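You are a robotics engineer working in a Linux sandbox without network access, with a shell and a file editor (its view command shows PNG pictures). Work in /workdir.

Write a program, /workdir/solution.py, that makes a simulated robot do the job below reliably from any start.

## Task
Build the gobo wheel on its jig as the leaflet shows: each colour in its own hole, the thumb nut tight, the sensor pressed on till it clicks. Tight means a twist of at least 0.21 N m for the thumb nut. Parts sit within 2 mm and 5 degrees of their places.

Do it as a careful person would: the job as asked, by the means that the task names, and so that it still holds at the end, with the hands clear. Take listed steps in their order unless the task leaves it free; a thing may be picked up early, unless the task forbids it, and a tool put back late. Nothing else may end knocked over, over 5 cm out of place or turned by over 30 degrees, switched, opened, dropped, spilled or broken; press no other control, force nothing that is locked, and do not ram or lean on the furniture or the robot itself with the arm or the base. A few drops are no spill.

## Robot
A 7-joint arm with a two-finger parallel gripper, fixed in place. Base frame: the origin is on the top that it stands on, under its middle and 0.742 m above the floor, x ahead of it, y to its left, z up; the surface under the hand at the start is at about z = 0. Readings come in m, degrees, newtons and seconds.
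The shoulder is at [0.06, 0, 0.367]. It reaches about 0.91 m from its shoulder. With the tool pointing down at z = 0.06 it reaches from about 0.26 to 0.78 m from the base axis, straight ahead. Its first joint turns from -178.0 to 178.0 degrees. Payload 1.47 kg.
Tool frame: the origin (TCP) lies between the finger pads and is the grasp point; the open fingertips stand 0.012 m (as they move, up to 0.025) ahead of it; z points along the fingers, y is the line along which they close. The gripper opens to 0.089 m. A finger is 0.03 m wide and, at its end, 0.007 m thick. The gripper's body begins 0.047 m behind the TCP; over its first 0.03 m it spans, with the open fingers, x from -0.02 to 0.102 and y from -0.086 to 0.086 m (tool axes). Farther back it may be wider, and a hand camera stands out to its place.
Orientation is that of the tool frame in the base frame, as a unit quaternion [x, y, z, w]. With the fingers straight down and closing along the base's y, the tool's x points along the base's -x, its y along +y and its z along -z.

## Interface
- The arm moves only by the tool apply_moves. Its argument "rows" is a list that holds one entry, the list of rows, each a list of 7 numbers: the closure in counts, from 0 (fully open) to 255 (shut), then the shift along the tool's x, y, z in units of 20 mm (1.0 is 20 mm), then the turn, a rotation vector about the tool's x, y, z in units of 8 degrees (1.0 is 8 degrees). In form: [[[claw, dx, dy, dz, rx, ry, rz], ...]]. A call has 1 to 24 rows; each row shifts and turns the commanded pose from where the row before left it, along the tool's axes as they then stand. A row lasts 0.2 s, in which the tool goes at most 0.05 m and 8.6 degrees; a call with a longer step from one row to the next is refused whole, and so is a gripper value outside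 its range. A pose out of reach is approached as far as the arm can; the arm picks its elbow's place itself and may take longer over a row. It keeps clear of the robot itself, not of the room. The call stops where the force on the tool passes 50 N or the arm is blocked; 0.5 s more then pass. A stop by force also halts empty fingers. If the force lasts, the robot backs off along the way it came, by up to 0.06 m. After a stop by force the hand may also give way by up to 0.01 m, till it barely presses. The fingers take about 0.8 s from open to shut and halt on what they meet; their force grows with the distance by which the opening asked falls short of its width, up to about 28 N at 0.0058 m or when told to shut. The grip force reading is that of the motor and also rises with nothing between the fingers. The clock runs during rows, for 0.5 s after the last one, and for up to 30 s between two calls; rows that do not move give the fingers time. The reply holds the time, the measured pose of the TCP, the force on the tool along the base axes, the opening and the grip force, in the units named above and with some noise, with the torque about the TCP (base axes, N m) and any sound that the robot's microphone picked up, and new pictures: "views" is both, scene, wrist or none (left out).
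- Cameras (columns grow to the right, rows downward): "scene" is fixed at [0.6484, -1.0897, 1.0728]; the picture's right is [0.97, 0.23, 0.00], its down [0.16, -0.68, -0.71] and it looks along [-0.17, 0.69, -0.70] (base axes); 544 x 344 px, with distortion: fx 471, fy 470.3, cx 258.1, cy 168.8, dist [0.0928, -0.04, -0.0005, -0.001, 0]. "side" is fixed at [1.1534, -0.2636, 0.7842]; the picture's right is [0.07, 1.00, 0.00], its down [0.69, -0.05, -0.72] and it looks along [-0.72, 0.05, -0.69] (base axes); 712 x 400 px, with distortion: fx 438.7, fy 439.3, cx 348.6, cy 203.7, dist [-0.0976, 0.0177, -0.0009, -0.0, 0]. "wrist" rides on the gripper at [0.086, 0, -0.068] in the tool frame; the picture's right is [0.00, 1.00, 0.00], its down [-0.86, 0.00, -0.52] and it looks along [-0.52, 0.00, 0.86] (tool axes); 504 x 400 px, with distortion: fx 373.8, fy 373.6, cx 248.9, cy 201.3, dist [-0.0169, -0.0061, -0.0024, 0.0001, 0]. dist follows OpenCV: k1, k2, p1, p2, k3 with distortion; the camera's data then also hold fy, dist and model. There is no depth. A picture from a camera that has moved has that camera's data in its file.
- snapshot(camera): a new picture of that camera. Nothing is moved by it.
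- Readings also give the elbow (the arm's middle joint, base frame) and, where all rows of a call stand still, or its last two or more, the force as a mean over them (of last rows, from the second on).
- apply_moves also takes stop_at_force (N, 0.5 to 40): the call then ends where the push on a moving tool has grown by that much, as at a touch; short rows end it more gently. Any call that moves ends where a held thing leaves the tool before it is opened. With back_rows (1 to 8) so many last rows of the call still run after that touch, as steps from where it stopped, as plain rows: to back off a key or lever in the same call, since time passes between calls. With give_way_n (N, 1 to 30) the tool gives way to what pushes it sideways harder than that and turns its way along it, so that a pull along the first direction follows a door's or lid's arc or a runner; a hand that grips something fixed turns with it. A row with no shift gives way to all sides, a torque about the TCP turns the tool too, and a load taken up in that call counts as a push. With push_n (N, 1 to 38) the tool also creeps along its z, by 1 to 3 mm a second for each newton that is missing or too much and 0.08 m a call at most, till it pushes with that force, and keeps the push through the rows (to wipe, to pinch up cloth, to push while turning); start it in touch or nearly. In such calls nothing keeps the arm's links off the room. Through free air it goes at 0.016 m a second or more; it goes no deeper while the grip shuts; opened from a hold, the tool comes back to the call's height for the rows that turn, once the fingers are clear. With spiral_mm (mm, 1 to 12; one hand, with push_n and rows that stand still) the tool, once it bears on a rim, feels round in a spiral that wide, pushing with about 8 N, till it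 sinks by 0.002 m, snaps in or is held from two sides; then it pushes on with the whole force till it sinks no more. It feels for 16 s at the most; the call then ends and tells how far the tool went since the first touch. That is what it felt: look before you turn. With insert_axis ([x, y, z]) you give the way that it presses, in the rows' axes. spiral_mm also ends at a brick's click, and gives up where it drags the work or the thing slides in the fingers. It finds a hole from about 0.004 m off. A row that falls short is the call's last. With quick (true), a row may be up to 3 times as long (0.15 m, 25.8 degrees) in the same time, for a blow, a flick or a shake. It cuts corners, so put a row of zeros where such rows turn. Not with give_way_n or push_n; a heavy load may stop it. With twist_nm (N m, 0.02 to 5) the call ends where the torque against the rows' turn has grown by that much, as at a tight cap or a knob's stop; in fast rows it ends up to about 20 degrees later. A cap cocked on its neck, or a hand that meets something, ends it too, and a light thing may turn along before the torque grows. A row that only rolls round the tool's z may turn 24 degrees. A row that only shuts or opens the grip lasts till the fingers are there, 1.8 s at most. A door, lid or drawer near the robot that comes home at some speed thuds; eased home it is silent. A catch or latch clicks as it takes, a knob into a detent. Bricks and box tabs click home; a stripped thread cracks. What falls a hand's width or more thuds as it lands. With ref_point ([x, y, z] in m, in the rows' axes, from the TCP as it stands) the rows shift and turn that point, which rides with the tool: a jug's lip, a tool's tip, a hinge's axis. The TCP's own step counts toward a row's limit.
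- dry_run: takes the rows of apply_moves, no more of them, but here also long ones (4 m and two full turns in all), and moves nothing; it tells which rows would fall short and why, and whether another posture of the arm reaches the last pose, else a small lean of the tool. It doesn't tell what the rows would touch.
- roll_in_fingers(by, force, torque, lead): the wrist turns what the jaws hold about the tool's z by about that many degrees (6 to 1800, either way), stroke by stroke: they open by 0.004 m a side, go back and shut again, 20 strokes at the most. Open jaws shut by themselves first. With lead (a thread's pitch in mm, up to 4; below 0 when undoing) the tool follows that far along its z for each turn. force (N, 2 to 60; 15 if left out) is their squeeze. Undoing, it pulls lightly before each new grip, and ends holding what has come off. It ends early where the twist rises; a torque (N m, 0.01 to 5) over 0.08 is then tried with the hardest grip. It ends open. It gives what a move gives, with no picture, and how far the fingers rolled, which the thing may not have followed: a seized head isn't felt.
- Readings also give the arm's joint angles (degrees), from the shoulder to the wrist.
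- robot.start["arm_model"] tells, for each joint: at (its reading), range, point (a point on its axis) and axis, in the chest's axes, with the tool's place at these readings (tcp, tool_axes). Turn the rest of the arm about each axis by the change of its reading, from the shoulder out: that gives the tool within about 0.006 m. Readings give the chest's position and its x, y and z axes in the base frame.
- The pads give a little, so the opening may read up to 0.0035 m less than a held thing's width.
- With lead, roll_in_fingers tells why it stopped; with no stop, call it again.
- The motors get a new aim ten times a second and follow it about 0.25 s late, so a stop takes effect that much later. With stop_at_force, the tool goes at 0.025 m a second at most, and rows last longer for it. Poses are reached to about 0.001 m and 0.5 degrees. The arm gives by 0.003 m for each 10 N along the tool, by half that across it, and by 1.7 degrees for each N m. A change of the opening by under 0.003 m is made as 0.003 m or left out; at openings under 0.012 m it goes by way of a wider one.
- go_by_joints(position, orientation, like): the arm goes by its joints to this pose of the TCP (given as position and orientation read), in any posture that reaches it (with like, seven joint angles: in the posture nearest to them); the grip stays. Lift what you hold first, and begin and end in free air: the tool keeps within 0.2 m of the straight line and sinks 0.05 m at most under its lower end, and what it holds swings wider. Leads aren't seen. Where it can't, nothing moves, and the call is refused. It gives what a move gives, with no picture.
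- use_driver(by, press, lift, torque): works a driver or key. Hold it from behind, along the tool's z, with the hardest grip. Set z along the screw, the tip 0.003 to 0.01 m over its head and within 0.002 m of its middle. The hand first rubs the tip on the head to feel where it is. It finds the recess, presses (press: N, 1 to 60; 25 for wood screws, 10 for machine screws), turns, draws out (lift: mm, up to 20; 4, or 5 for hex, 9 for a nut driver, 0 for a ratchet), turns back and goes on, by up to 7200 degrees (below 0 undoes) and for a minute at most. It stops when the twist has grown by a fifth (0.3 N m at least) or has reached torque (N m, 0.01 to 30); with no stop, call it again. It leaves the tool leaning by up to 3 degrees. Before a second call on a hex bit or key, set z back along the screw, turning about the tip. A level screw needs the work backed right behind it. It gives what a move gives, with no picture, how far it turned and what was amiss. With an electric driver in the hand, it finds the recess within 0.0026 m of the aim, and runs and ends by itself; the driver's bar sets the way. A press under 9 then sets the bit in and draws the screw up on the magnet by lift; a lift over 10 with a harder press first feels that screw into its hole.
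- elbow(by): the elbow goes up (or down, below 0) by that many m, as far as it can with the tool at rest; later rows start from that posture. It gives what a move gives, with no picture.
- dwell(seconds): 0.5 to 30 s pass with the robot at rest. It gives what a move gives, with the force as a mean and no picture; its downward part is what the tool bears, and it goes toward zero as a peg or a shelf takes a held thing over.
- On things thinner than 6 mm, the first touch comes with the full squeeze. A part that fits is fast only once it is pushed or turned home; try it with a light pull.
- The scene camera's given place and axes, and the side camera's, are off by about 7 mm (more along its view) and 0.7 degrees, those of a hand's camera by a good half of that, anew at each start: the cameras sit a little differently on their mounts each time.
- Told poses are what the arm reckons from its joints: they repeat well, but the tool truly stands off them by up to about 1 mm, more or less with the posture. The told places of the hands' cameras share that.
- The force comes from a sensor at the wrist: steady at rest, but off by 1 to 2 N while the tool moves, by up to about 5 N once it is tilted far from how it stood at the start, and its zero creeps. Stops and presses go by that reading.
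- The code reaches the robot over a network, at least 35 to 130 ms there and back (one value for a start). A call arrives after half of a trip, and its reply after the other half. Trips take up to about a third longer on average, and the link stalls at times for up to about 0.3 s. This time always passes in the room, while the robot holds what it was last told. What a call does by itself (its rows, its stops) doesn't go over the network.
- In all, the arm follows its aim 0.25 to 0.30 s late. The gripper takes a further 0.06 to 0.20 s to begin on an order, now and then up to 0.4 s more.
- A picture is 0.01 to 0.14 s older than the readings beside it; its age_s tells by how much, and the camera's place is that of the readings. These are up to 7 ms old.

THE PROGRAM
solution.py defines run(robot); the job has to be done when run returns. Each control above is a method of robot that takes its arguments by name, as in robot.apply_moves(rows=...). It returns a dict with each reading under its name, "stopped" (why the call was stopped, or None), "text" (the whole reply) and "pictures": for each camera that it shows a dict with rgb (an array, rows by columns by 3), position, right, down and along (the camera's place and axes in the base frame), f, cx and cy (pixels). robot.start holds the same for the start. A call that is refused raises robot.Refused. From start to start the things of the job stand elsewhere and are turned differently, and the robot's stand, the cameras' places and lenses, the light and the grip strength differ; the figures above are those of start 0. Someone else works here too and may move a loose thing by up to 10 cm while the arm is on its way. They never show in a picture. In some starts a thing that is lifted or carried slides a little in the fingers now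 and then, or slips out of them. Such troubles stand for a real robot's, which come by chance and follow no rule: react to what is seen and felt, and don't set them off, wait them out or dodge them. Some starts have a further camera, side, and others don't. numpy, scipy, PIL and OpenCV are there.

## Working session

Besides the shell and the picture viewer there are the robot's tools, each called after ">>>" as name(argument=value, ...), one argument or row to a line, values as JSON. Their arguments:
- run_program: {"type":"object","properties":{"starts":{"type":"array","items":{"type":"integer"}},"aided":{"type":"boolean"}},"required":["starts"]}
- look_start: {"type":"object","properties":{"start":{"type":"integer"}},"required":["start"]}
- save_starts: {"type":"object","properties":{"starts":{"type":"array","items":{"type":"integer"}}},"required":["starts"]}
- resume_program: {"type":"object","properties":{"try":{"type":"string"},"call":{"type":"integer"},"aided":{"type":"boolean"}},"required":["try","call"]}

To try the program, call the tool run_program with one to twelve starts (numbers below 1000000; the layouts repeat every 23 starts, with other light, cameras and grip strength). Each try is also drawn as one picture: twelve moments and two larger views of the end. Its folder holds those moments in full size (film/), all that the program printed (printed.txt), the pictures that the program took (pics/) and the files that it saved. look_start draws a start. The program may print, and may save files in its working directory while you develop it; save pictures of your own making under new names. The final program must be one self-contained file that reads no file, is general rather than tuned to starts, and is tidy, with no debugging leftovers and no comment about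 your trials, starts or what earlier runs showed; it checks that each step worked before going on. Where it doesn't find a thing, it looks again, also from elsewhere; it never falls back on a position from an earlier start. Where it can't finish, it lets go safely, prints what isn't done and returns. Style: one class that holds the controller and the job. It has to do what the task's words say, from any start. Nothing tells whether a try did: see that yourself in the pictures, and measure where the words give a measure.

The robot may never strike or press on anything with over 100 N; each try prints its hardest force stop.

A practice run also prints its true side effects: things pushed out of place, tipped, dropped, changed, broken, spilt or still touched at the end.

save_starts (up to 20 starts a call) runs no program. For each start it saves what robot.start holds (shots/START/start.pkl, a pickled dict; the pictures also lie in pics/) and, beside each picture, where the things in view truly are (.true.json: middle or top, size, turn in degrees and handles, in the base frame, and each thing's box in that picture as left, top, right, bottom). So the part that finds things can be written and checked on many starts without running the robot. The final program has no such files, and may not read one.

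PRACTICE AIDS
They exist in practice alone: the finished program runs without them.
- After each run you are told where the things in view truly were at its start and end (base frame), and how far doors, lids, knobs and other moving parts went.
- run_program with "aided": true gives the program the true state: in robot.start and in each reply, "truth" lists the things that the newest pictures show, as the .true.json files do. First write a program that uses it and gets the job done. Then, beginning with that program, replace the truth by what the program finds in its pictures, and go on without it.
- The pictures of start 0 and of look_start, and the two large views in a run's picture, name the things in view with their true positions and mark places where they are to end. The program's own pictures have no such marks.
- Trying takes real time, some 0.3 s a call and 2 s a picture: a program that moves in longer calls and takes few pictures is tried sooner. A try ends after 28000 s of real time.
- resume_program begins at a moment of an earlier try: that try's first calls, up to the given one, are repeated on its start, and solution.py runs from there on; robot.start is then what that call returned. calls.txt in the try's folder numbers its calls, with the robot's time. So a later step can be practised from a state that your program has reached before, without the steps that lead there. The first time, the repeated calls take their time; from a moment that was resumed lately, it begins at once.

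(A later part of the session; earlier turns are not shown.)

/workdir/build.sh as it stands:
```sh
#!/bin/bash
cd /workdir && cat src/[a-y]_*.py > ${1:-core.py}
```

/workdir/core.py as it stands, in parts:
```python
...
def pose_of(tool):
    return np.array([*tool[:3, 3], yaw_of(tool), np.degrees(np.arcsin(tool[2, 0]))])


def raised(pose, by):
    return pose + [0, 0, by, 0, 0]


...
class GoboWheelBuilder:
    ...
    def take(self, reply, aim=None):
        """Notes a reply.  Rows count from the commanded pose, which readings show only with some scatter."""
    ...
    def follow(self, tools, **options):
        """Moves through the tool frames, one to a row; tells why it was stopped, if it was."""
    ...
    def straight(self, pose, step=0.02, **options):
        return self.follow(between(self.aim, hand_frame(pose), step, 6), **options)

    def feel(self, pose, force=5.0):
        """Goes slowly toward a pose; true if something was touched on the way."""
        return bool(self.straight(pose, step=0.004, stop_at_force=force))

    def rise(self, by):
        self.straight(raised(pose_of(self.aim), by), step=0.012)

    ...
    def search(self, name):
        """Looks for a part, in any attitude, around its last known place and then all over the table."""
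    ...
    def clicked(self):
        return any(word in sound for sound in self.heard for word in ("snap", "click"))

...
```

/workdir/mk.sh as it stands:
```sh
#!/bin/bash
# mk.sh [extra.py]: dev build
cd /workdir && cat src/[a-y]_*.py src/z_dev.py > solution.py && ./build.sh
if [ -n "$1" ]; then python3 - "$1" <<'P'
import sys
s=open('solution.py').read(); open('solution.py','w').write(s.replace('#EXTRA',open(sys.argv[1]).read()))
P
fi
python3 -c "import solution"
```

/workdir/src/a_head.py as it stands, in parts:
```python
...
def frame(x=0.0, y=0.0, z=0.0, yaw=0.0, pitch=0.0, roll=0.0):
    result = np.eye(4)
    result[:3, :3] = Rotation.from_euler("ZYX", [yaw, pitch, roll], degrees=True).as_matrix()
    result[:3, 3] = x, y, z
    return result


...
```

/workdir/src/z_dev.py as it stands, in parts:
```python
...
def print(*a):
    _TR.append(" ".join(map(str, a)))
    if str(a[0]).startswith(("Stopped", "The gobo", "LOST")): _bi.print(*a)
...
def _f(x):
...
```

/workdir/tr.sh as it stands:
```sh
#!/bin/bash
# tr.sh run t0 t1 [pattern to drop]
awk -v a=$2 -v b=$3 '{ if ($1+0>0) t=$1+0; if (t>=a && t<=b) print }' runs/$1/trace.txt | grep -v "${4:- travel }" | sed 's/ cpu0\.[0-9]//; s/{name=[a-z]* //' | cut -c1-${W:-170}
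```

```bash
cd /workdir; for s in 129 112; do echo == $s; grep -A40 "note_grip sensor" runs/019_start$s/trace.txt | cut -c1-170 | sed 's/ cpu.*//'; done
```

```text
== 129
 662.8 note_grip sensor 0.0195 <419.8 -475.3 0.0 y-147.7 t0.0> -> True {name=sensor width=0.0195 grip=<-1.0 -0.0 37.3 y90.0 t179.7>} o20.0
 664.0 take_up sensor [-58.7625] -> {pose=(419.8 -475.4 37.8 y-58.8 t0.0 tw-6) width=0.0195 opening=0.0355 cost=0.0978 direct=True} 
   WAY 4 0.113
 666.9 travel (272.2 -240.4 113.3 y3.7 t0.1 tw52) (272.2 -240.4 99.3 y3.7 t0.1 tw52) -> True q[-47, 1, -2, 160, 1, 19, -53]
 667.6 check_grip view -> True {name=sensor width=0.0195 grip=<-1.0 -0.0 37.3 y90.0 t179.7>} o20.0
 669.9 feel (272.2 -240.4 97.3 y3.7 t0.1 tw52) 4 -> True (271.6 -240.2 104.6 y3.8 t0.0 tw52) F[0.8, 0.2, 0.7] o20.0 foot5.3
 671.5 check_grip view -> True {name=sensor width=0.0195 grip=<-1.0 -0.0 37.3 y90.0 t179.7>} o20.0
 673.6 feel (272.2 -240.4 97.3 y3.7 t0.1 tw52) 4 -> True (272.6 -240.9 105.8 y3.8 t0.0 tw52) F[0.7, 0.1, 0.7] o20.0 foot6.5
   STOPPED stopped in row 2: it sank and bears again, or is held from two sides; the commanded pose is now the measured one 678.8
 679.7 feel (270.0 -240.9 97.3 y4.8 t0.3 tw54) 4 -> True (270.0 -241.1 105.3 y4.7 t0.5 tw54) F[1.2, 0.3, 1.2] o20.0 foot6.0
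 681.3 check_grip view -> True {name=sensor width=0.0195 grip=<-1.0 -0.0 37.3 y90.0 t179.7>} o20.0
 683.5 feel (272.2 -240.4 97.3 y3.7 t0.1 tw52) 4 -> True (271.8 -240.3 104.9 y3.7 t-0.0 tw52) F[0.6, 0.3, 1.1] o20.0 foot5.6
   HEARD snap 687.4
   STOPPED stopped in row 2: it sank and bears again, or is held from two sides; the commanded pose is now the measured one 687.4
 688.6 feel (270.7 -240.6 97.3 y3.7 t0.7 tw52) 4 -> True (270.7 -240.6 99.0 y3.7 t0.7 tw52) F[1.6, -0.2, 1.2] o20.0 foot-0.3
 688.6 lower_onto_seat sensor -> True 
 691.0 let_go -> <270.1 -240.6 61.7 y-86.3 t0.6> 
   locate sensor [-0.8411  0.7728] 0.6 0.73
 691.8 sits_right sensor view -86.3326 -> True 
 694.0 travel (270.4 -239.5 137.5 y4.3 t0.0 tw53) (270.4 -239.5 107.5 y4.3 t0.0 tw53) -> True q[-47, -4, -2, 160, -1, 25, -53]
 696.3 feel (270.4 -239.5 104.5 y4.3 t0.0 tw53) 4 -> True (270.6 -239.4 108.8 y4.2 t0.0 tw53) F[0.6, 0.4, 1.6] o0.0
 703.0 press_sensor -> False 
 704.7 travel (270.4 -239.5 137.5 y4.3 t0.0 tw53) (270.4 -239.5 107.5 y4.3 t0.0 tw53) -> True q[-46, -4, -3, 160, -1, 25, -52]
 707.1 feel (270.4 -239.5 104.5 y4.3 t0.0 tw53) 4 -> True (270.7 -240.1 108.9 y4.1 t-0.1 tw53) F[0.9, 0.2, 0.9] o0.0
 713.8 press_sensor -> False 
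 715.7 travel (270.4 -239.5 137.5 y4.3 t0.0 tw53) (270.4 -239.5 107.5 y4.3 t0.0 tw53) -> True q[-45, -4, -3, 160, -1, 25, -52]
 718.1 feel (270.4 -239.5 104.5 y4.3 t0.0 tw53) 4 -> True (270.9 -239.4 108.9 y4.1 t-0.1 tw53) F[1.1, -0.1, 1.4] o0.0
 724.8 press_sensor -> False 
Stopped: the sensor did not click. Not done: sensor.
== 112
 741.1 note_grip sensor 0.0195 <289.5 137.0 0.0 y-86.5 t0.0> -> True {name=sensor width=0.0195 grip=<-0.3 -0.0 37.6 y90.0 t179.7>} o20.1
 742.4 take_up sensor [3.9689] -> {pose=(289.3 138.3 37.8 y4.0 t0.0 tw-27) width=0.0195 opening=0.0355 cost=0.3445 direct=True} 
   WAY 4 0.115
 746.1 travel (464.4 39.4 113.6 y-83.5 t0.1 tw-89) (464.4 39.4 99.6 y-83.5 t0.1 tw-89) -> True q[30, 14, -23, 142, 12, 25, 80]
 747.0 check_grip view -> True {name=sensor width=0.0195 grip=<-0.3 -0.0 37.6 y90.0 t179.7>} o20.1
 749.5 feel (464.4 39.4 97.6 y-83.5 t0.1 tw-89) 4 -> True (464.4 39.5 100.6 y-83.7 t0.2 tw-89) F[0.3, -0.1, 1.0] o20.1 foot1.0
 749.5 lower_onto_seat sensor -> True 
 751.8 let_go -> <464.4 39.7 63.0 y-173.7 t0.2> 
   locate sensor [0.8418 0.7494] 0.8 0.80
 752.6 sits_right sensor view -173.6769 -> True 
 754.8 travel (465.4 40.4 137.5 y-82.9 t0.0 tw-89) (465.4 40.4 107.5 y-82.9 t0.0 tw-89) -> True q[32, 10, -25, 142, 9, 29, 82]
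 757.2 feel (465.4 40.4 104.5 y-82.9 t0.0 tw-89) 4 -> True (465.8 40.7 109.5 y-83.1 t0.2 tw-89) F[0.8, -0.4, 1.1] o0.0
 764.2 press_sensor -> False 
 766.0 travel (465.4 40.4 137.5 y-82.9 t0.0 tw-89) (465.4 40.4 107.5 y-82.9 t0.0 tw-89) -> True q[31, 10, -25, 142, 9, 29, 82]
 768.3 feel (465.4 40.4 104.5 y-82.9 t0.0 tw-89) 4 -> True (466.2 40.9 109.3 y-82.8 t0.0 tw-89) F[0.2, -0.5, 1.0] o0.0
 775.4 press_sensor -> False 
 777.2 travel (465.4 40.4 137.5 y-82.9 t0.0 tw-89) (465.4 40.4 107.5 y-82.9 t0.0 tw-89) -> True q[31, 10, -24, 142, 9, 29, 82]
 779.6 feel (465.4 40.4 104.5 y-82.9 t0.0 tw-89) 4 -> True (466.8 41.1 109.5 y-82.9 t-0.1 tw-89) F[0.4, -0.4, 0.5] o0.0
 786.6 press_sensor -> False 
Stopped: the sensor did not click. Not done: sensor.
```

```bash
cd /workdir; grep " 75[0-9]\." runs/019_start112/calls.txt; ./tr.sh 019_start116 404 508 xxx | cut -c1-170; grep -B7 " square_carrier" runs/019_start112/trace.txt | cut -c1-150; grep -h -B1 "HEARD snap" runs/01[69]*/trace.txt | grep -v "^--" | awk '/feel/{t=$1} /snap/{printf "%.1f ", $3-t}'; cat > x_exp.py <<'E'
def _main(b):
    r=b.robot; P=_bi.print; b.claw=255
    def show(w): P(w,b.reply['time_s'],b.reply['position'],b.reply['contact_force'],b.reply['moment'],b.reply.get('heard'),b.reply['stopped'])
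    show('start')
    for f,n in ((15,4),(25,4),(32,4),(38,4),(38,15)):
        b.follow([b.aim]*n,push_n=f); show(f)
    P(b.reply['text'])
    for i in range(12):
        b.take(r.apply_moves(rows=[[[255,0,0,.05,0,0,0],[255,0,0,0,0,0,0]]])); show('+1mm')
        if b.clicked() or b.reply['stopped']: break
    b.rise(.03)
E
./mk.sh x_exp.py
```

```text
419 750.5 s apply_moves
420 751.8 s apply_moves
421 752.6 s apply_moves
422 753.9 s apply_moves
423 754.0 s dry_run
424 754.8 s apply_moves
425 755.9 s apply_moves
426 757.2 s apply_moves
427 758.6 s apply_moves
 405.7 note_grip nut 0.0292 <372.8 260.3 0.0 y0.0 t0.0> -> True width=0.0292 grip=<-0.5 -0.4 29.5 y70.5 t179.8>} o30.0
 407.0 take_up nut [70.0000] -> {pose=(373.2 260.5 29.0 y70.0 t0.0 tw30) width=0.0292 opening=0.0452 cost=0.1135 direct=True} 
   WAY 4 0.146
 409.7 travel (287.2 418.7 145.5 y57.6 t0.0 tw-4) (287.2 418.7 126.5 y57.6 t0.0 tw-4) -> True q[83, 19, -21, 127, 12, 35, -5]
 410.5 check_grip view -> True width=0.0292 grip=<-0.5 -0.4 29.5 y70.5 t179.8>} o30.0
 412.7 feel (287.2 418.7 132.5 y57.6 t0.0 tw-4) 4 -> True (287.0 419.4 135.7 y57.6 t-0.2 tw-4) F[-0.1, -0.6, 0.2] o29.1 foot9.2
 412.7 lower_onto_seat nut -> True 
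   ROLLED 720.0 [0.2866, 0.4188, 0.1317]
   STOPPED the arm has no room for the strokes 506.0
   ROLLED 360.0 [0.2872, 0.4193, 0.131]
 508.0 tighten_nut -> False 
 344.4 follow_carrier view -> None <0.5 0.1 58.0 y-1.5 t0.0> cpu0.0
 347.2 feel (557.9 50.3 88.9 y64.5 t0.0 tw59) -> False (558.4 50.7 88.7 y64.3 t-0.2 tw58) F[-0.4, 0.1, 0.0] o47.3 cpu0.0
 356.9 travel (557.5 50.1 128.9 y-53.5 t0.0 tw-59) (557.5 50.1 88.9 y-53.5 t0.0 tw-59) -> True q[44, 31, -39, 120, 31, 40, 38] cpu0.0
 357.8 follow_carrier view -> None <-0.5 0.2 58.0 y-0.7 t0.0> cpu0.0
 360.4 feel (557.9 50.3 88.9 y-53.5 t0.0 tw-59) -> False (558.4 50.8 88.4 y-53.5 t-0.1 tw-59) F[-0.3, 0.0, 0.0] o46.4 cpu0.0
 367.4 travel (558.4 50.2 128.9 y-53.5 t0.0 tw-59) (558.4 50.2 88.9 y-53.5 t0.0 tw-59) -> True q[44, 30, -39, 120, 30, 39, 38] cpu0.0
 368.2 follow_carrier view -> None <-0.9 0.0 58.0 y-0.1 t0.0> cpu0.0
 368.2 square_carrier -> None  cpu0.5
--
 417.1 feel (557.9 50.3 88.9 y66.5 t0.0 tw61) -> False (558.1 50.6 88.6 y66.5 t0.1 tw61) F[0.1, -0.9, 0.5] o46.4 cpu0.0
 423.6 travel (557.8 50.7 128.9 y76.5 t0.0 tw71) (557.8 50.7 88.9 y76.5 t0.0 tw71) -> True q[-4, 24, 10, 122, -7, 35, -66] cpu0.0
 424.5 follow_carrier view -> None <-0.1 -0.0 58.0 y3.8 t0.0> cpu0.0
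 427.2 feel (557.9 50.3 88.9 y76.5 t0.0 tw71) -> False (557.9 50.5 89.1 y76.5 t-0.0 tw71) F[0.4, -0.3, 0.4] o46.4 cpu0.0
 433.7 travel (558.0 50.4 128.9 y66.5 t0.0 tw61) (558.0 50.4 88.9 y66.5 t0.0 tw61) -> True q[-2, 24, 8, 122, -6, 35, -57] cpu0.0
 434.6 follow_carrier view -> None <0.3 -0.3 58.0 y-3.1 t0.0> cpu0.0
 437.2 feel (557.9 50.3 88.9 y66.5 t0.0 tw61) -> False (558.3 50.5 88.3 y66.4 t0.0 tw61) F[0.3, -0.3, 0.3] o46.7 cpu0.0
 444.7 square_carrier -> None  cpu0.7
1.4 2.7 4.3 4.1 2.9 2.9 7.0 2.8 2.9 2.8 7.0 4.3 2.7 2.9 2.9 2.8 4.4 1.4 3.9 
```

>>> resume_program(
  try="019_start112",
  call=426,
  aided=true,
)

```text
start 112: the program ran to its end; ended at 772 s after 10 calls; force stops 1, the hardest at 51 N; side effects: none; picture: runs/020_start112/film.png
truly, at the start (base frame, m): gobo carrier middle [0.723, 0.21, 0.008], turned -104.0 degrees; red gobo middle [0.509, -0.088, 0.009], turned 62.0 degrees; white gobo middle [0.525, -0.152, 0.009], turned 84.0 degrees; green gobo middle [0.428, 0.161, 0.009], turned -143.0 degrees; orange gobo middle [0.496, 0.238, 0.009], turned 98.0 degrees; purple gobo middle [0.255, -0.154, 0.009], turned -79.0 degrees; yellow gobo middle [0.324, -0.19, 0.009], turned 82.0 degrees; blue gobo middle [0.343, 0.062, 0.009], turned 82.0 degrees; pink gobo middle [0.411, -0.095, 0.009], turned -144.0 degrees; retaining disc middle [0.805, -0.079, 0.007], turned 46.0 degrees; nylon collar middle [0.714, -0.108, 0.005], turned -94.0 degrees; thumb nut middle [0.199, 0.051, 0.007], turned 22.0 degrees; index sensor middle [0.289, 0.144, 0.011], turned -86.0 degrees
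truly, at the end (base frame, m): gobo carrier middle [0.558, 0.051, 0.066], turned -170.0 degrees; red gobo middle [0.522, 0.008, 0.065], turned 20.0 degrees; white gobo middle [0.558, -0.005, 0.065], turned 111.0 degrees; green gobo middle [0.594, 0.008, 0.065], turned -114.0 degrees; orange gobo middle [0.614, 0.041, 0.065], turned 75.0 degrees; purple gobo middle [0.607, 0.079, 0.065], turned -96.0 degrees; yellow gobo middle [0.578, 0.103, 0.065], turned 112.0 degrees; blue gobo middle [0.54, 0.104, 0.065], turned 101.0 degrees; pink gobo middle [0.51, 0.079, 0.065], turned -146.0 degrees; retaining disc middle [0.558, 0.051, 0.081], turned 7.0 degrees; nylon collar middle [0.558, 0.051, 0.092], turned -89.0 degrees; thumb nut middle [0.558, 0.051, 0.104], turned -5.0 degrees; index sensor middle [0.471, 0.041, 0.074], turned -173.0 degrees; leaflet middle [0.588, -0.327, 0.133], turned -175.0 degrees
start 757.2 [0.4658, 0.0409, 0.1094] [0.8, -0.4, 1.1] [0.12, 0.12, 0.03] None stopped in row 3: the force on the tool changed by as much as was asked; the commanded pose now lies on the row's line, as far along as the tool got
15 758.6 [0.4664, 0.0408, 0.1096] [-3.6, -0.9, 15.4] [0.04, 0.29, -0.01] None None
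25 760.1 [0.4674, 0.0408, 0.1089] [-7.9, -1.1, 25.4] [0.0, 0.38, -0.03] None None
32 761.5 [0.4675, 0.0408, 0.1088] [-10.3, -1.5, 31.0] [0.0, 0.47, 0.0] None None
38 763.0 [0.4676, 0.0408, 0.1087] [-13.4, -1.4, 38.6] [-0.06, 0.57, -0.02] None None
38 766.6 [0.4676, 0.0408, 0.1088] [-13.5, -1.5, 38.7] [-0.02, 0.59, -0.06] None None
time_s: 766.6
position: [0.4676, 0.0408, 0.1088]
orientation: [0.749, -0.663, -0.002, 0.001]
contact_force: [-13.5, -1.5, 38.7]
mean force: [-13.24, -1.5, 38.2]
moment: [-0.02, 0.59, -0.06]
opening: 0.0
gripper_force: 22.6
joint angles: [29.4, 16.0, -21.9, 141.1, 14.2, 25.0, 78.3]
elbow: [0.1809, 0.0449, 0.6351]
joints allow a turn about the tool's z of: [130.0, -310.0]
chest position: [-0.0003, 0.0001, 0.367]
chest axes: [[1.0, 0.0, 0.0006], [0.0, 1.0, 0.0001], [-0.0006, -0.0001, 1.0]]
+1mm 767.6 [0.4676, 0.0408, 0.1088] [-13.4, -1.4, 38.7] [-0.05, 0.59, -0.06] None None
+1mm 768.7 [0.4677, 0.0408, 0.1087] [-14.5, -1.5, 41.2] [-0.05, 0.62, -0.06] None None
+1mm 769.8 [0.4676, 0.0409, 0.1087] [-14.4, -2.5, 43.3] [-0.08, 0.61, -0.03] None None
+1mm 770.6 [0.4681, 0.041, 0.1099] [1.0, -0.3, 0.5] [0.07, 0.1, 0.03] None stopped in row 2: the force on the tool passed its limit at 51 N (the readings are from after the stop); the commanded pose is now the measured one
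```

```bash
cd /workdir; cat runs/020_start112/printed.txt | cut -c1-400; for r in runs/01[69]*; do echo -n "${r#runs/} jig$(grep -o 'jig <[^>]*' $r/trace.txt | awk '{print $5}') sq:"; awk '/all_sit_right/{on=1} /square_carrier/{on=0; printf " |"} on&&/follow_carrier/{printf " %s",$9} /sits_right/{on=0}' $r/trace.txt; echo -n " end:"; grep follow_carrier $r/trace.txt | tail -1 | awk '{print $9}'; done; grep roll runs/019_start116/calls.txt
```

```text
start 757.2 [0.4658, 0.0409, 0.1094] [0.8, -0.4, 1.1] [0.12, 0.12, 0.03] None stopped in row 3: the force on the tool changed by as much as was asked; the commanded pose now lies on the row's line, as far along as the tool got
15 758.6 [0.4664, 0.0408, 0.1096] [-3.6, -0.9, 15.4] [0.04, 0.29, -0.01] None None
25 760.1 [0.4674, 0.0408, 0.1089] [-7.9, -1.1, 25.4] [0.0, 0.38, -0.03] None None
32 761.5 [0.4675, 0.0408, 0.1088] [-10.3, -1.5, 31.0] [0.0, 0.47, 0.0] None None
38 763.0 [0.4676, 0.0408, 0.1087] [-13.4, -1.4, 38.6] [-0.06, 0.57, -0.02] None None
38 766.6 [0.4676, 0.0408, 0.1088] [-13.5, -1.5, 38.7] [-0.02, 0.59, -0.06] None None
time_s: 766.6
position: [0.4676, 0.0408, 0.1088]
orientation: [0.749, -0.663, -0.002, 0.001]
contact_force: [-13.5, -1.5, 38.7]
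mean force: [-13.24, -1.5, 38.2]
moment: [-0.02, 0.59, -0.06]
opening: 0.0
gripper_force: 22.6
joint angles: [29.4, 16.0, -21.9, 141.1, 14.2, 25.0, 78.3]
elbow: [0.1809, 0.0449, 0.6351]
joints allow a turn about the tool's z of: [130.0, -310.0]
chest position: [-0.0003, 0.0001, 0.367]
chest axes: [[1.0, 0.0, 0.0006], [0.0, 1.0, 0.0001], [-0.0006, -0.0001, 1.0]]
+1mm 767.6 [0.4676, 0.0408, 0.1088] [-13.4, -1.4, 38.7] [-0.05, 0.59, -0.06] None None
+1mm 768.7 [0.4677, 0.0408, 0.1087] [-14.5, -1.5, 41.2] [-0.05, 0.62, -0.06] None None
+1mm 769.8 [0.4676, 0.0409, 0.1087] [-14.4, -2.5, 43.3] [-0.08, 0.61, -0.03] None None
+1mm 770.6 [0.4681, 0.041, 0.1099] [1.0, -0.3, 0.5] [0.07, 0.1, 0.03] None stopped in row 2: the force on the tool passed its limit at 51 N (the readings are from after the stop); the commanded pose is now the measured one
016_start100 jigy-6.1 sq: end:y1.7
016_start101 jigy-137.4 sq: y-0.0 | end:y1.1
016_start102 jigy-51.9 sq: y-1.9 y-0.1 | end:y0.4
016_start103 jigy-178.5 sq: y-4.2 y-0.3 | end:y-0.4
016_start104 jigy-41.0 sq: y1.7 y-0.2 | end:y0.8
016_start105 jigy129.5 sq: y-0.5 | end:y0.3
016_start106 jigy-86.6 sq: end:016_start107 jigy-176.7 sq: y0.2 | end:y0.2
016_start108 jigy4.8 sq: y-4.4 y-0.2 | end:y-0.2
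016_start109 jigy139.9 sq: y-2.8 y0.2 | end:y-0.1
016_start110 jigy-43.7 sq: y-1.7 y-0.2 | end:y0.1
016_start111 jigy-173.9 sq: y0.4 | end:y1.7
019_start112 jigy-173.5 sq: y-1.5 y-0.7 y-0.1 | y1.0 y-4.0 y3.8 y-3.1 | end:y-3.1
019_start113 jigy1.2 sq: y0.3 | end:y0.7
019_start114 jigy140.8 sq: y-0.5 | y-0.5 | end:y-0.8
019_start115 jigy-50.0 sq: y-5.0 y0.5 | end:y1.2
019_start116 jigy-92.9 sq: y0.0 | end:y0.0
019_start117 jigy-40.8 sq: y-1.0 y0.2 | end:y0.8
019_start118 jigy-131.3 sq: y0.3 | end:y1.2
019_start119 jigy-42.3 sq: y-0.3 | y-0.3 | end:y0.6
019_start120 jigy131.5 sq: y-2.5 y-0.4 | y-0.5 | end:y-0.0
019_start121 jigy-50.5 sq: y-2.7 y-0.1 | end:y-0.1
019_start123 jigy-5.8 sq: y-4.5 y0.3 | end:y0.1
019_start129 jigy-86.3 sq: y-4.4 y-0.0 | end:y-0.0
307 455.9 s roll_in_fingers
308 506.0 s roll_in_fingers
```

```bash
cd /workdir; cat > x_exp.py <<'E'
def _main(b):
    r=b.robot; P=_bi.print; b.claw=255
    def show(w): P(w,b.reply['time_s'],b.reply['position'],b.reply.get('mean force'),b.reply['moment'],b.reply.get('heard'),b.reply['stopped'])
    for f in (8,12,16,20,24,27,30,33,36,38,38,38):
        side=np.array(b.reply['contact_force'])*[1,1,0]*0.00015 if f>8 else np.zeros(3)
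        b.follow([frame(*side)@b.aim]*4,push_n=f); show(f)
        if b.clicked(): break
    b.rise(.03)
E
./mk.sh x_exp.py
```

```text
(no output)
```

>>> resume_program(
  try="019_start112",
  call=426,
  aided=true,
)

```text
start 112: the program ran to its end; ended at 767 s after 7 calls; force stops 0; side effects: none; picture: runs/021_start112/film.png
truly, at the start (base frame, m): gobo carrier middle [0.723, 0.21, 0.008], turned -104.0 degrees; red gobo middle [0.509, -0.088, 0.009], turned 62.0 degrees; white gobo middle [0.525, -0.152, 0.009], turned 84.0 degrees; green gobo middle [0.428, 0.161, 0.009], turned -143.0 degrees; orange gobo middle [0.496, 0.238, 0.009], turned 98.0 degrees; purple gobo middle [0.255, -0.154, 0.009], turned -79.0 degrees; yellow gobo middle [0.324, -0.19, 0.009], turned 82.0 degrees; blue gobo middle [0.343, 0.062, 0.009], turned 82.0 degrees; pink gobo middle [0.411, -0.095, 0.009], turned -144.0 degrees; retaining disc middle [0.805, -0.079, 0.007], turned 46.0 degrees; nylon collar middle [0.714, -0.108, 0.005], turned -94.0 degrees; thumb nut middle [0.199, 0.051, 0.007], turned 22.0 degrees; index sensor middle [0.289, 0.144, 0.011], turned -86.0 degrees
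truly, at the end (base frame, m): gobo carrier middle [0.558, 0.051, 0.066], turned -170.0 degrees; red gobo middle [0.522, 0.008, 0.065], turned 20.0 degrees; white gobo middle [0.558, -0.005, 0.065], turned 111.0 degrees; green gobo middle [0.594, 0.008, 0.065], turned -114.0 degrees; orange gobo middle [0.614, 0.041, 0.065], turned 75.0 degrees; purple gobo middle [0.607, 0.079, 0.065], turned -96.0 degrees; yellow gobo middle [0.578, 0.103, 0.065], turned 112.0 degrees; blue gobo middle [0.54, 0.104, 0.065], turned 101.0 degrees; pink gobo middle [0.51, 0.079, 0.065], turned -146.0 degrees; retaining disc middle [0.558, 0.051, 0.081], turned 7.0 degrees; nylon collar middle [0.558, 0.051, 0.092], turned -89.0 degrees; thumb nut middle [0.558, 0.051, 0.104], turned -5.0 degrees; index sensor middle [0.471, 0.041, 0.073], turned -173.0 degrees; leaflet middle [0.588, -0.327, 0.133], turned -175.0 degrees
8 758.6 [0.466, 0.0409, 0.1093] [-2.06, -0.69, 7.97] [0.06, 0.22, 0.0] None None
12 760.1 [0.4661, 0.0406, 0.1092] [-2.83, -0.14, 12.12] [0.03, 0.2, -0.01] None None
16 761.5 [0.4661, 0.0407, 0.1092] [-3.97, -0.76, 16.12] [-0.01, 0.21, 0.0] None None
20 763.0 [0.466, 0.0407, 0.1091] [-4.04, -1.29, 19.43] [0.01, 0.15, 0.0] None None
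24 764.4 [0.4669, 0.0406, 0.1088] [-4.71, -1.05, 24.28] [0.01, 0.28, -0.01] None None
27 765.8 [0.4661, 0.0407, 0.1081] [-5.02, -0.65, 26.51] [-0.03, 0.27, 0.04] snap None
```

```bash
cd /workdir; cat > x_exp.py <<'E'
def _main(b):
    r=b.robot; P=_bi.print; b.claw=255
    def show(w): P(w,b.reply['time_s'],b.reply['position'],_f(pose_of(b.tool)),b.reply.get('mean force'),b.reply.get('heard'),b.reply['stopped'])
    p0=pose_of(b.tool)
    for gain in (0.0003,0.00045):
        for f in (8,12,16,20,20):
            side=np.array(b.reply['mean force'])*[1,1,0]*gain if f>8 else np.zeros(3)
            b.follow([frame(*side)@b.aim]*4,push_n=f); show(f)
        b.straight(raised(p0,.006)); show('free'); b.feel(raised(p0,-.004),4)
    for f in (10,20,30,38):
        try: b.follow([b.aim]*4,push_n=f,give_way_n=1); show(f)
        except r.Refused as e: P(e); break
        if b.clicked(): break
    b.rise(.03)
E
./mk.sh x_exp.py
```

```text
(no output)
```

>>> resume_program(
  try="019_start112",
  call=426,
  aided=true,
)

```text
start 112: the program ran to its end; ended at 781 s after 18 calls; force stops 0; side effects: none; picture: runs/022_start112/film.png
truly, at the start (base frame, m): gobo carrier middle [0.723, 0.21, 0.008], turned -104.0 degrees; red gobo middle [0.509, -0.088, 0.009], turned 62.0 degrees; white gobo middle [0.525, -0.152, 0.009], turned 84.0 degrees; green gobo middle [0.428, 0.161, 0.009], turned -143.0 degrees; orange gobo middle [0.496, 0.238, 0.009], turned 98.0 degrees; purple gobo middle [0.255, -0.154, 0.009], turned -79.0 degrees; yellow gobo middle [0.324, -0.19, 0.009], turned 82.0 degrees; blue gobo middle [0.343, 0.062, 0.009], turned 82.0 degrees; pink gobo middle [0.411, -0.095, 0.009], turned -144.0 degrees; retaining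 disc middle [0.805, -0.079, 0.007], turned 46.0 degrees; nylon collar middle [0.714, -0.108, 0.005], turned -94.0 degrees; thumb nut middle [0.199, 0.051, 0.007], turned 22.0 degrees; index sensor middle [0.289, 0.144, 0.011], turned -86.0 degrees
truly, at the end (base frame, m): gobo carrier middle [0.558, 0.051, 0.066], turned -170.0 degrees; red gobo middle [0.522, 0.008, 0.065], turned 20.0 degrees; white gobo middle [0.558, -0.005, 0.065], turned 111.0 degrees; green gobo middle [0.594, 0.008, 0.065], turned -114.0 degrees; orange gobo middle [0.614, 0.041, 0.065], turned 75.0 degrees; purple gobo middle [0.607, 0.079, 0.065], turned -96.0 degrees; yellow gobo middle [0.578, 0.103, 0.065], turned 112.0 degrees; blue gobo middle [0.54, 0.104, 0.065], turned 101.0 degrees; pink gobo middle [0.51, 0.079, 0.065], turned -146.0 degrees; retaining disc middle [0.558, 0.051, 0.081], turned 7.0 degrees; nylon collar middle [0.558, 0.051, 0.092], turned -89.0 degrees; thumb nut middle [0.558, 0.051, 0.104], turned -5.0 degrees; index sensor middle [0.471, 0.041, 0.073], turned -174.0 degrees; leaflet middle [0.588, -0.327, 0.133], turned -175.0 degrees
8 758.6 [0.466, 0.0409, 0.1093] (466.0 40.9 109.3 y-83.1 t0.1 tw-89) [-2.06, -0.69, 7.97] None None
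12 760.1 [0.466, 0.0407, 0.1092] (466.0 40.7 109.2 y-82.7 t-0.2 tw-88) [-1.93, -1.06, 11.37] None None
16 761.5 [0.4661, 0.0407, 0.1091] (466.1 40.7 109.1 y-82.7 t-0.3 tw-88) [-3.89, -1.12, 15.97] None None
20 763.0 [0.4661, 0.0407, 0.109] (466.1 40.7 109.0 y-82.7 t-0.2 tw-88) [-3.58, -1.21, 19.99] None None
20 764.4 [0.4659, 0.0406, 0.1091] (465.9 40.6 109.1 y-82.6 t-0.3 tw-88) [-2.63, -0.04, 19.58] None None
free 765.2 [0.4654, 0.0407, 0.1093] (465.4 40.7 109.3 y-83.1 t0.0 tw-89) None None None
8 767.7 [0.4645, 0.0405, 0.1094] (464.5 40.5 109.4 y-83.1 t0.0 tw-89) [-0.34, -0.72, 6.98] None None
12 769.1 [0.4646, 0.0405, 0.1093] (464.6 40.5 109.3 y-83.2 t-0.0 tw-89) [-2.08, -1.06, 12.09] None None
16 770.6 [0.4646, 0.0404, 0.1093] (464.6 40.4 109.3 y-83.1 t-0.1 tw-89) [-3.19, -0.17, 16.34] None None
20 772.0 [0.4645, 0.0404, 0.1092] (464.5 40.4 109.2 y-83.1 t-0.2 tw-89) [-2.83, -0.05, 20.03] None None
20 773.4 [0.4643, 0.0404, 0.1092] (464.3 40.4 109.2 y-83.1 t-0.1 tw-89) [-0.8, 0.09, 19.27] None None
free 774.3 [0.4641, 0.0406, 0.1094] (464.1 40.6 109.4 y-83.1 t0.2 tw-89) None None None
10 776.8 [0.4633, 0.0403, 0.1094] (463.3 40.3 109.4 y-83.0 t-0.0 tw-89) [-1.12, 0.02, 8.78] None None
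20 778.2 [0.4632, 0.0403, 0.1092] (463.2 40.3 109.2 y-83.1 t0.1 tw-89) [-2.51, -0.66, 18.19] None None
30 779.6 [0.4627, 0.0405, 0.1082] (462.7 40.5 108.2 y-83.0 t0.1 tw-89) [-2.32, -0.42, 26.7] snap None
```

```bash
cd /workdir; cat > bias.py <<'E'
import re,sys,glob,numpy as np
from collections import defaultdict
np.set_printoptions(precision=2,suppress=True,linewidth=200)
def rot(v,a): a=np.radians(a); return np.array([v[0]*np.cos(a)+v[1]*np.sin(a),-v[0]*np.sin(a)+v[1]*np.cos(a)])
S=defaultdict(list)
for f in sorted(sum([glob.glob(f'runs/{a}*/trace.txt') for a in sys.argv[1:]],[])):
    L=open(f).read().split('\n'); jx,jy,ja=map(float,re.search(r'jig <(\S+) (\S+) \S+ y(\S+)','\n'.join(L)).groups())
    feels=[]
    for i,l in enumerate(L):
        if ' take_up ' in l: feels=[]
        m=re.search(r'feel \((\S+) (\S+) \S+ y(\S+) .*-> \w+ \((\S+) (\S+) (\S+) .*foot(\S+)',l)
        if m: feels.append(list(map(float,m.groups())))
        m=re.search(r'lower_onto_seat (\w+) -> True',l)
        if m:
            n=m.group(1); k=n if n in('carrier','disc','collar','nut','sensor') else 'gobo'
            a,z=feels[0],feels[-1]; d=rot(np.subtract(z[3:5],a[:2]),a[2]); loc=np.zeros(2)
            for l2 in L[i:i+5]:
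                m=re.search(rf'locate {n} \[\s*(\S+)\s+(\S+?)\s*\]',l2)
                if m: loc=np.array(m.groups(),float); break
            S[k].append([len(feels),*d,*rot(loc,a[2]),z[-1]])
            if k=='sensor': print(f[5:17],len(feels),'yaw%4.0f'%((a[2]-ja+45)%360-45),'moved',d,'tcp in jig',rot(np.subtract(z[3:5],[jx,jy]),ja),'seen hand',rot(loc,a[2]),'seen jig',rot(loc,ja))
for k,v in S.items():
    v=np.array(v); print(k,len(v),'tries',np.bincount(v[:,0].astype(int))[1:],'moved',np.median(v[:,1:3],0),'multi',v[v[:,0]>2,1:3].mean(0) if (v[:,0]>2).any() else '','seen',np.median(v[:,3:5],0),v[:,3:5].std(0),'foot',v[:,5].mean().round(1),v[:,5].std().round(1))
E
python3 bias.py 016 019
```

```text
016_start101 3 yaw 270 moved [-1.14  0.09] tcp in jig [94.05  1.82] seen hand [-1.53  0.25] seen jig [0.25 1.53]
016_start102 3 yaw 270 moved [-0.4  -0.83] tcp in jig [93.29 -0.46] seen hand [-0.98 -0.39] seen jig [-0.39  0.98]
016_start103 2 yaw  90 moved [-0.18  0.61] tcp in jig [93.34  0.26] seen hand [-0.91  0.81] seen jig [-0.81 -0.91]
016_start104 3 yaw   0 moved [-0.82  0.48] tcp in jig [93.26  0.64] seen hand [-1.15  0.57] seen jig [-1.15  0.57]
016_start105 3 yaw 270 moved [-0.96 -0.38] tcp in jig [93.59  1.13] seen hand [-1.36 -0.69] seen jig [-0.69  1.36]
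016_start108 1 yaw  90 moved [ 0.26 -0.52] tcp in jig [94.46  2.71] seen hand [-1.73  0.09] seen jig [-0.09 -1.73]
016_start109 1 yaw  90 moved [0.04 0.42] tcp in jig [93.71  2.04] seen hand [-1.94  1.08] seen jig [-1.08 -1.94]
016_start110 1 yaw  90 moved [-0.56  0.15] tcp in jig [93.75  1.48] seen hand [-2.1   0.23] seen jig [-0.24 -2.1 ]
016_start111 1 yaw 270 moved [-0.6   0.06] tcp in jig [94.19  0.49] seen hand [-1.3  -0.44] seen jig [-0.44  1.3 ]
019_start112 1 yaw  90 moved [-0.1   0.01] tcp in jig [94.12  0.15] seen hand [-0.65  0.92] seen jig [-0.92 -0.65]
019_start113 3 yaw 270 moved [ 0.3  -0.21] tcp in jig [93.9  -0.77] seen hand [-0.52 -0.65] seen jig [-0.65  0.52]
019_start114 1 yaw  90 moved [-0.28  0.03] tcp in jig [93.96 -0.02] seen hand [-0.95  0.24] seen jig [-0.24 -0.95]
019_start115 2 yaw 270 moved [-0.04 -0.36] tcp in jig [93.52  0.37] seen hand [-0.52 -0.6 ] seen jig [-0.6   0.52]
019_start117 3 yaw  90 moved [-0.88  0.56] tcp in jig [93.46 -0.84] seen hand [-1.14  0.07] seen jig [-0.07 -1.14]
019_start118 3 yaw  90 moved [0. 0.] tcp in jig [94.03  0.08] seen hand [-0.99  0.92] seen jig [-0.92 -0.99]
019_start119 1 yaw 270 moved [-0.38  1.01] tcp in jig [94.98 -0.37] seen hand [0.1  0.81] seen jig [ 0.81 -0.1 ]
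019_start120 3 yaw 180 moved [-0.71 -0.04] tcp in jig [93.87  0.  ] seen hand [-0.72  0.35] seen jig [ 0.72 -0.36]
019_start121 3 yaw  90 moved [-0.41 -0.18] tcp in jig [94.16 -0.38] seen hand [-1.42  0.49] seen jig [-0.49 -1.42]
019_start123 1 yaw 270 moved [0.38 0.24] tcp in jig [94.04 -0.6 ] seen hand [-0.05 -0.4 ] seen jig [-0.4   0.05]
019_start129 5 yaw  90 moved [-1.51 -0.1 ] tcp in jig [94.26 -0.58] seen hand [-0.79  0.83] seen jig [-0.83 -0.79]
carrier 24 tries [15  5  4] moved [-0.15 -0.02] multi [-1.1  -0.17] seen [-0.17  0.07] [0.43 0.32] foot -0.1 0.5
gobo 182 tries [177   3   2] moved [0.37 0.11] multi [-4.64  2.49] seen [-0.1   0.04] [0.74 0.46] foot -0.3 0.7
disc 22 tries [17  4  1] moved [0.09 0.03] multi [-0.85  0.04] seen [ 0.22 -0.08] [0.38 0.32] foot 0.2 0.3
collar 22 tries [12  5  5] moved [-0.03 -0.12] multi [-0.73 -0.1 ] seen [-0.17 -0.13] [0.41 0.4 ] foot 0.1 0.6
nut 22 tries [22] moved [-0.18  0.05] multi  seen [0. 0.] [0. 0.] foot 9.4 0.5
sensor 20 tries [8 2 9 0 1] moved [-0.39  0.02] multi [-0.65 -0.06] seen [-0.99  0.25] [0.55 0.57] foot 1.3 0.6
```

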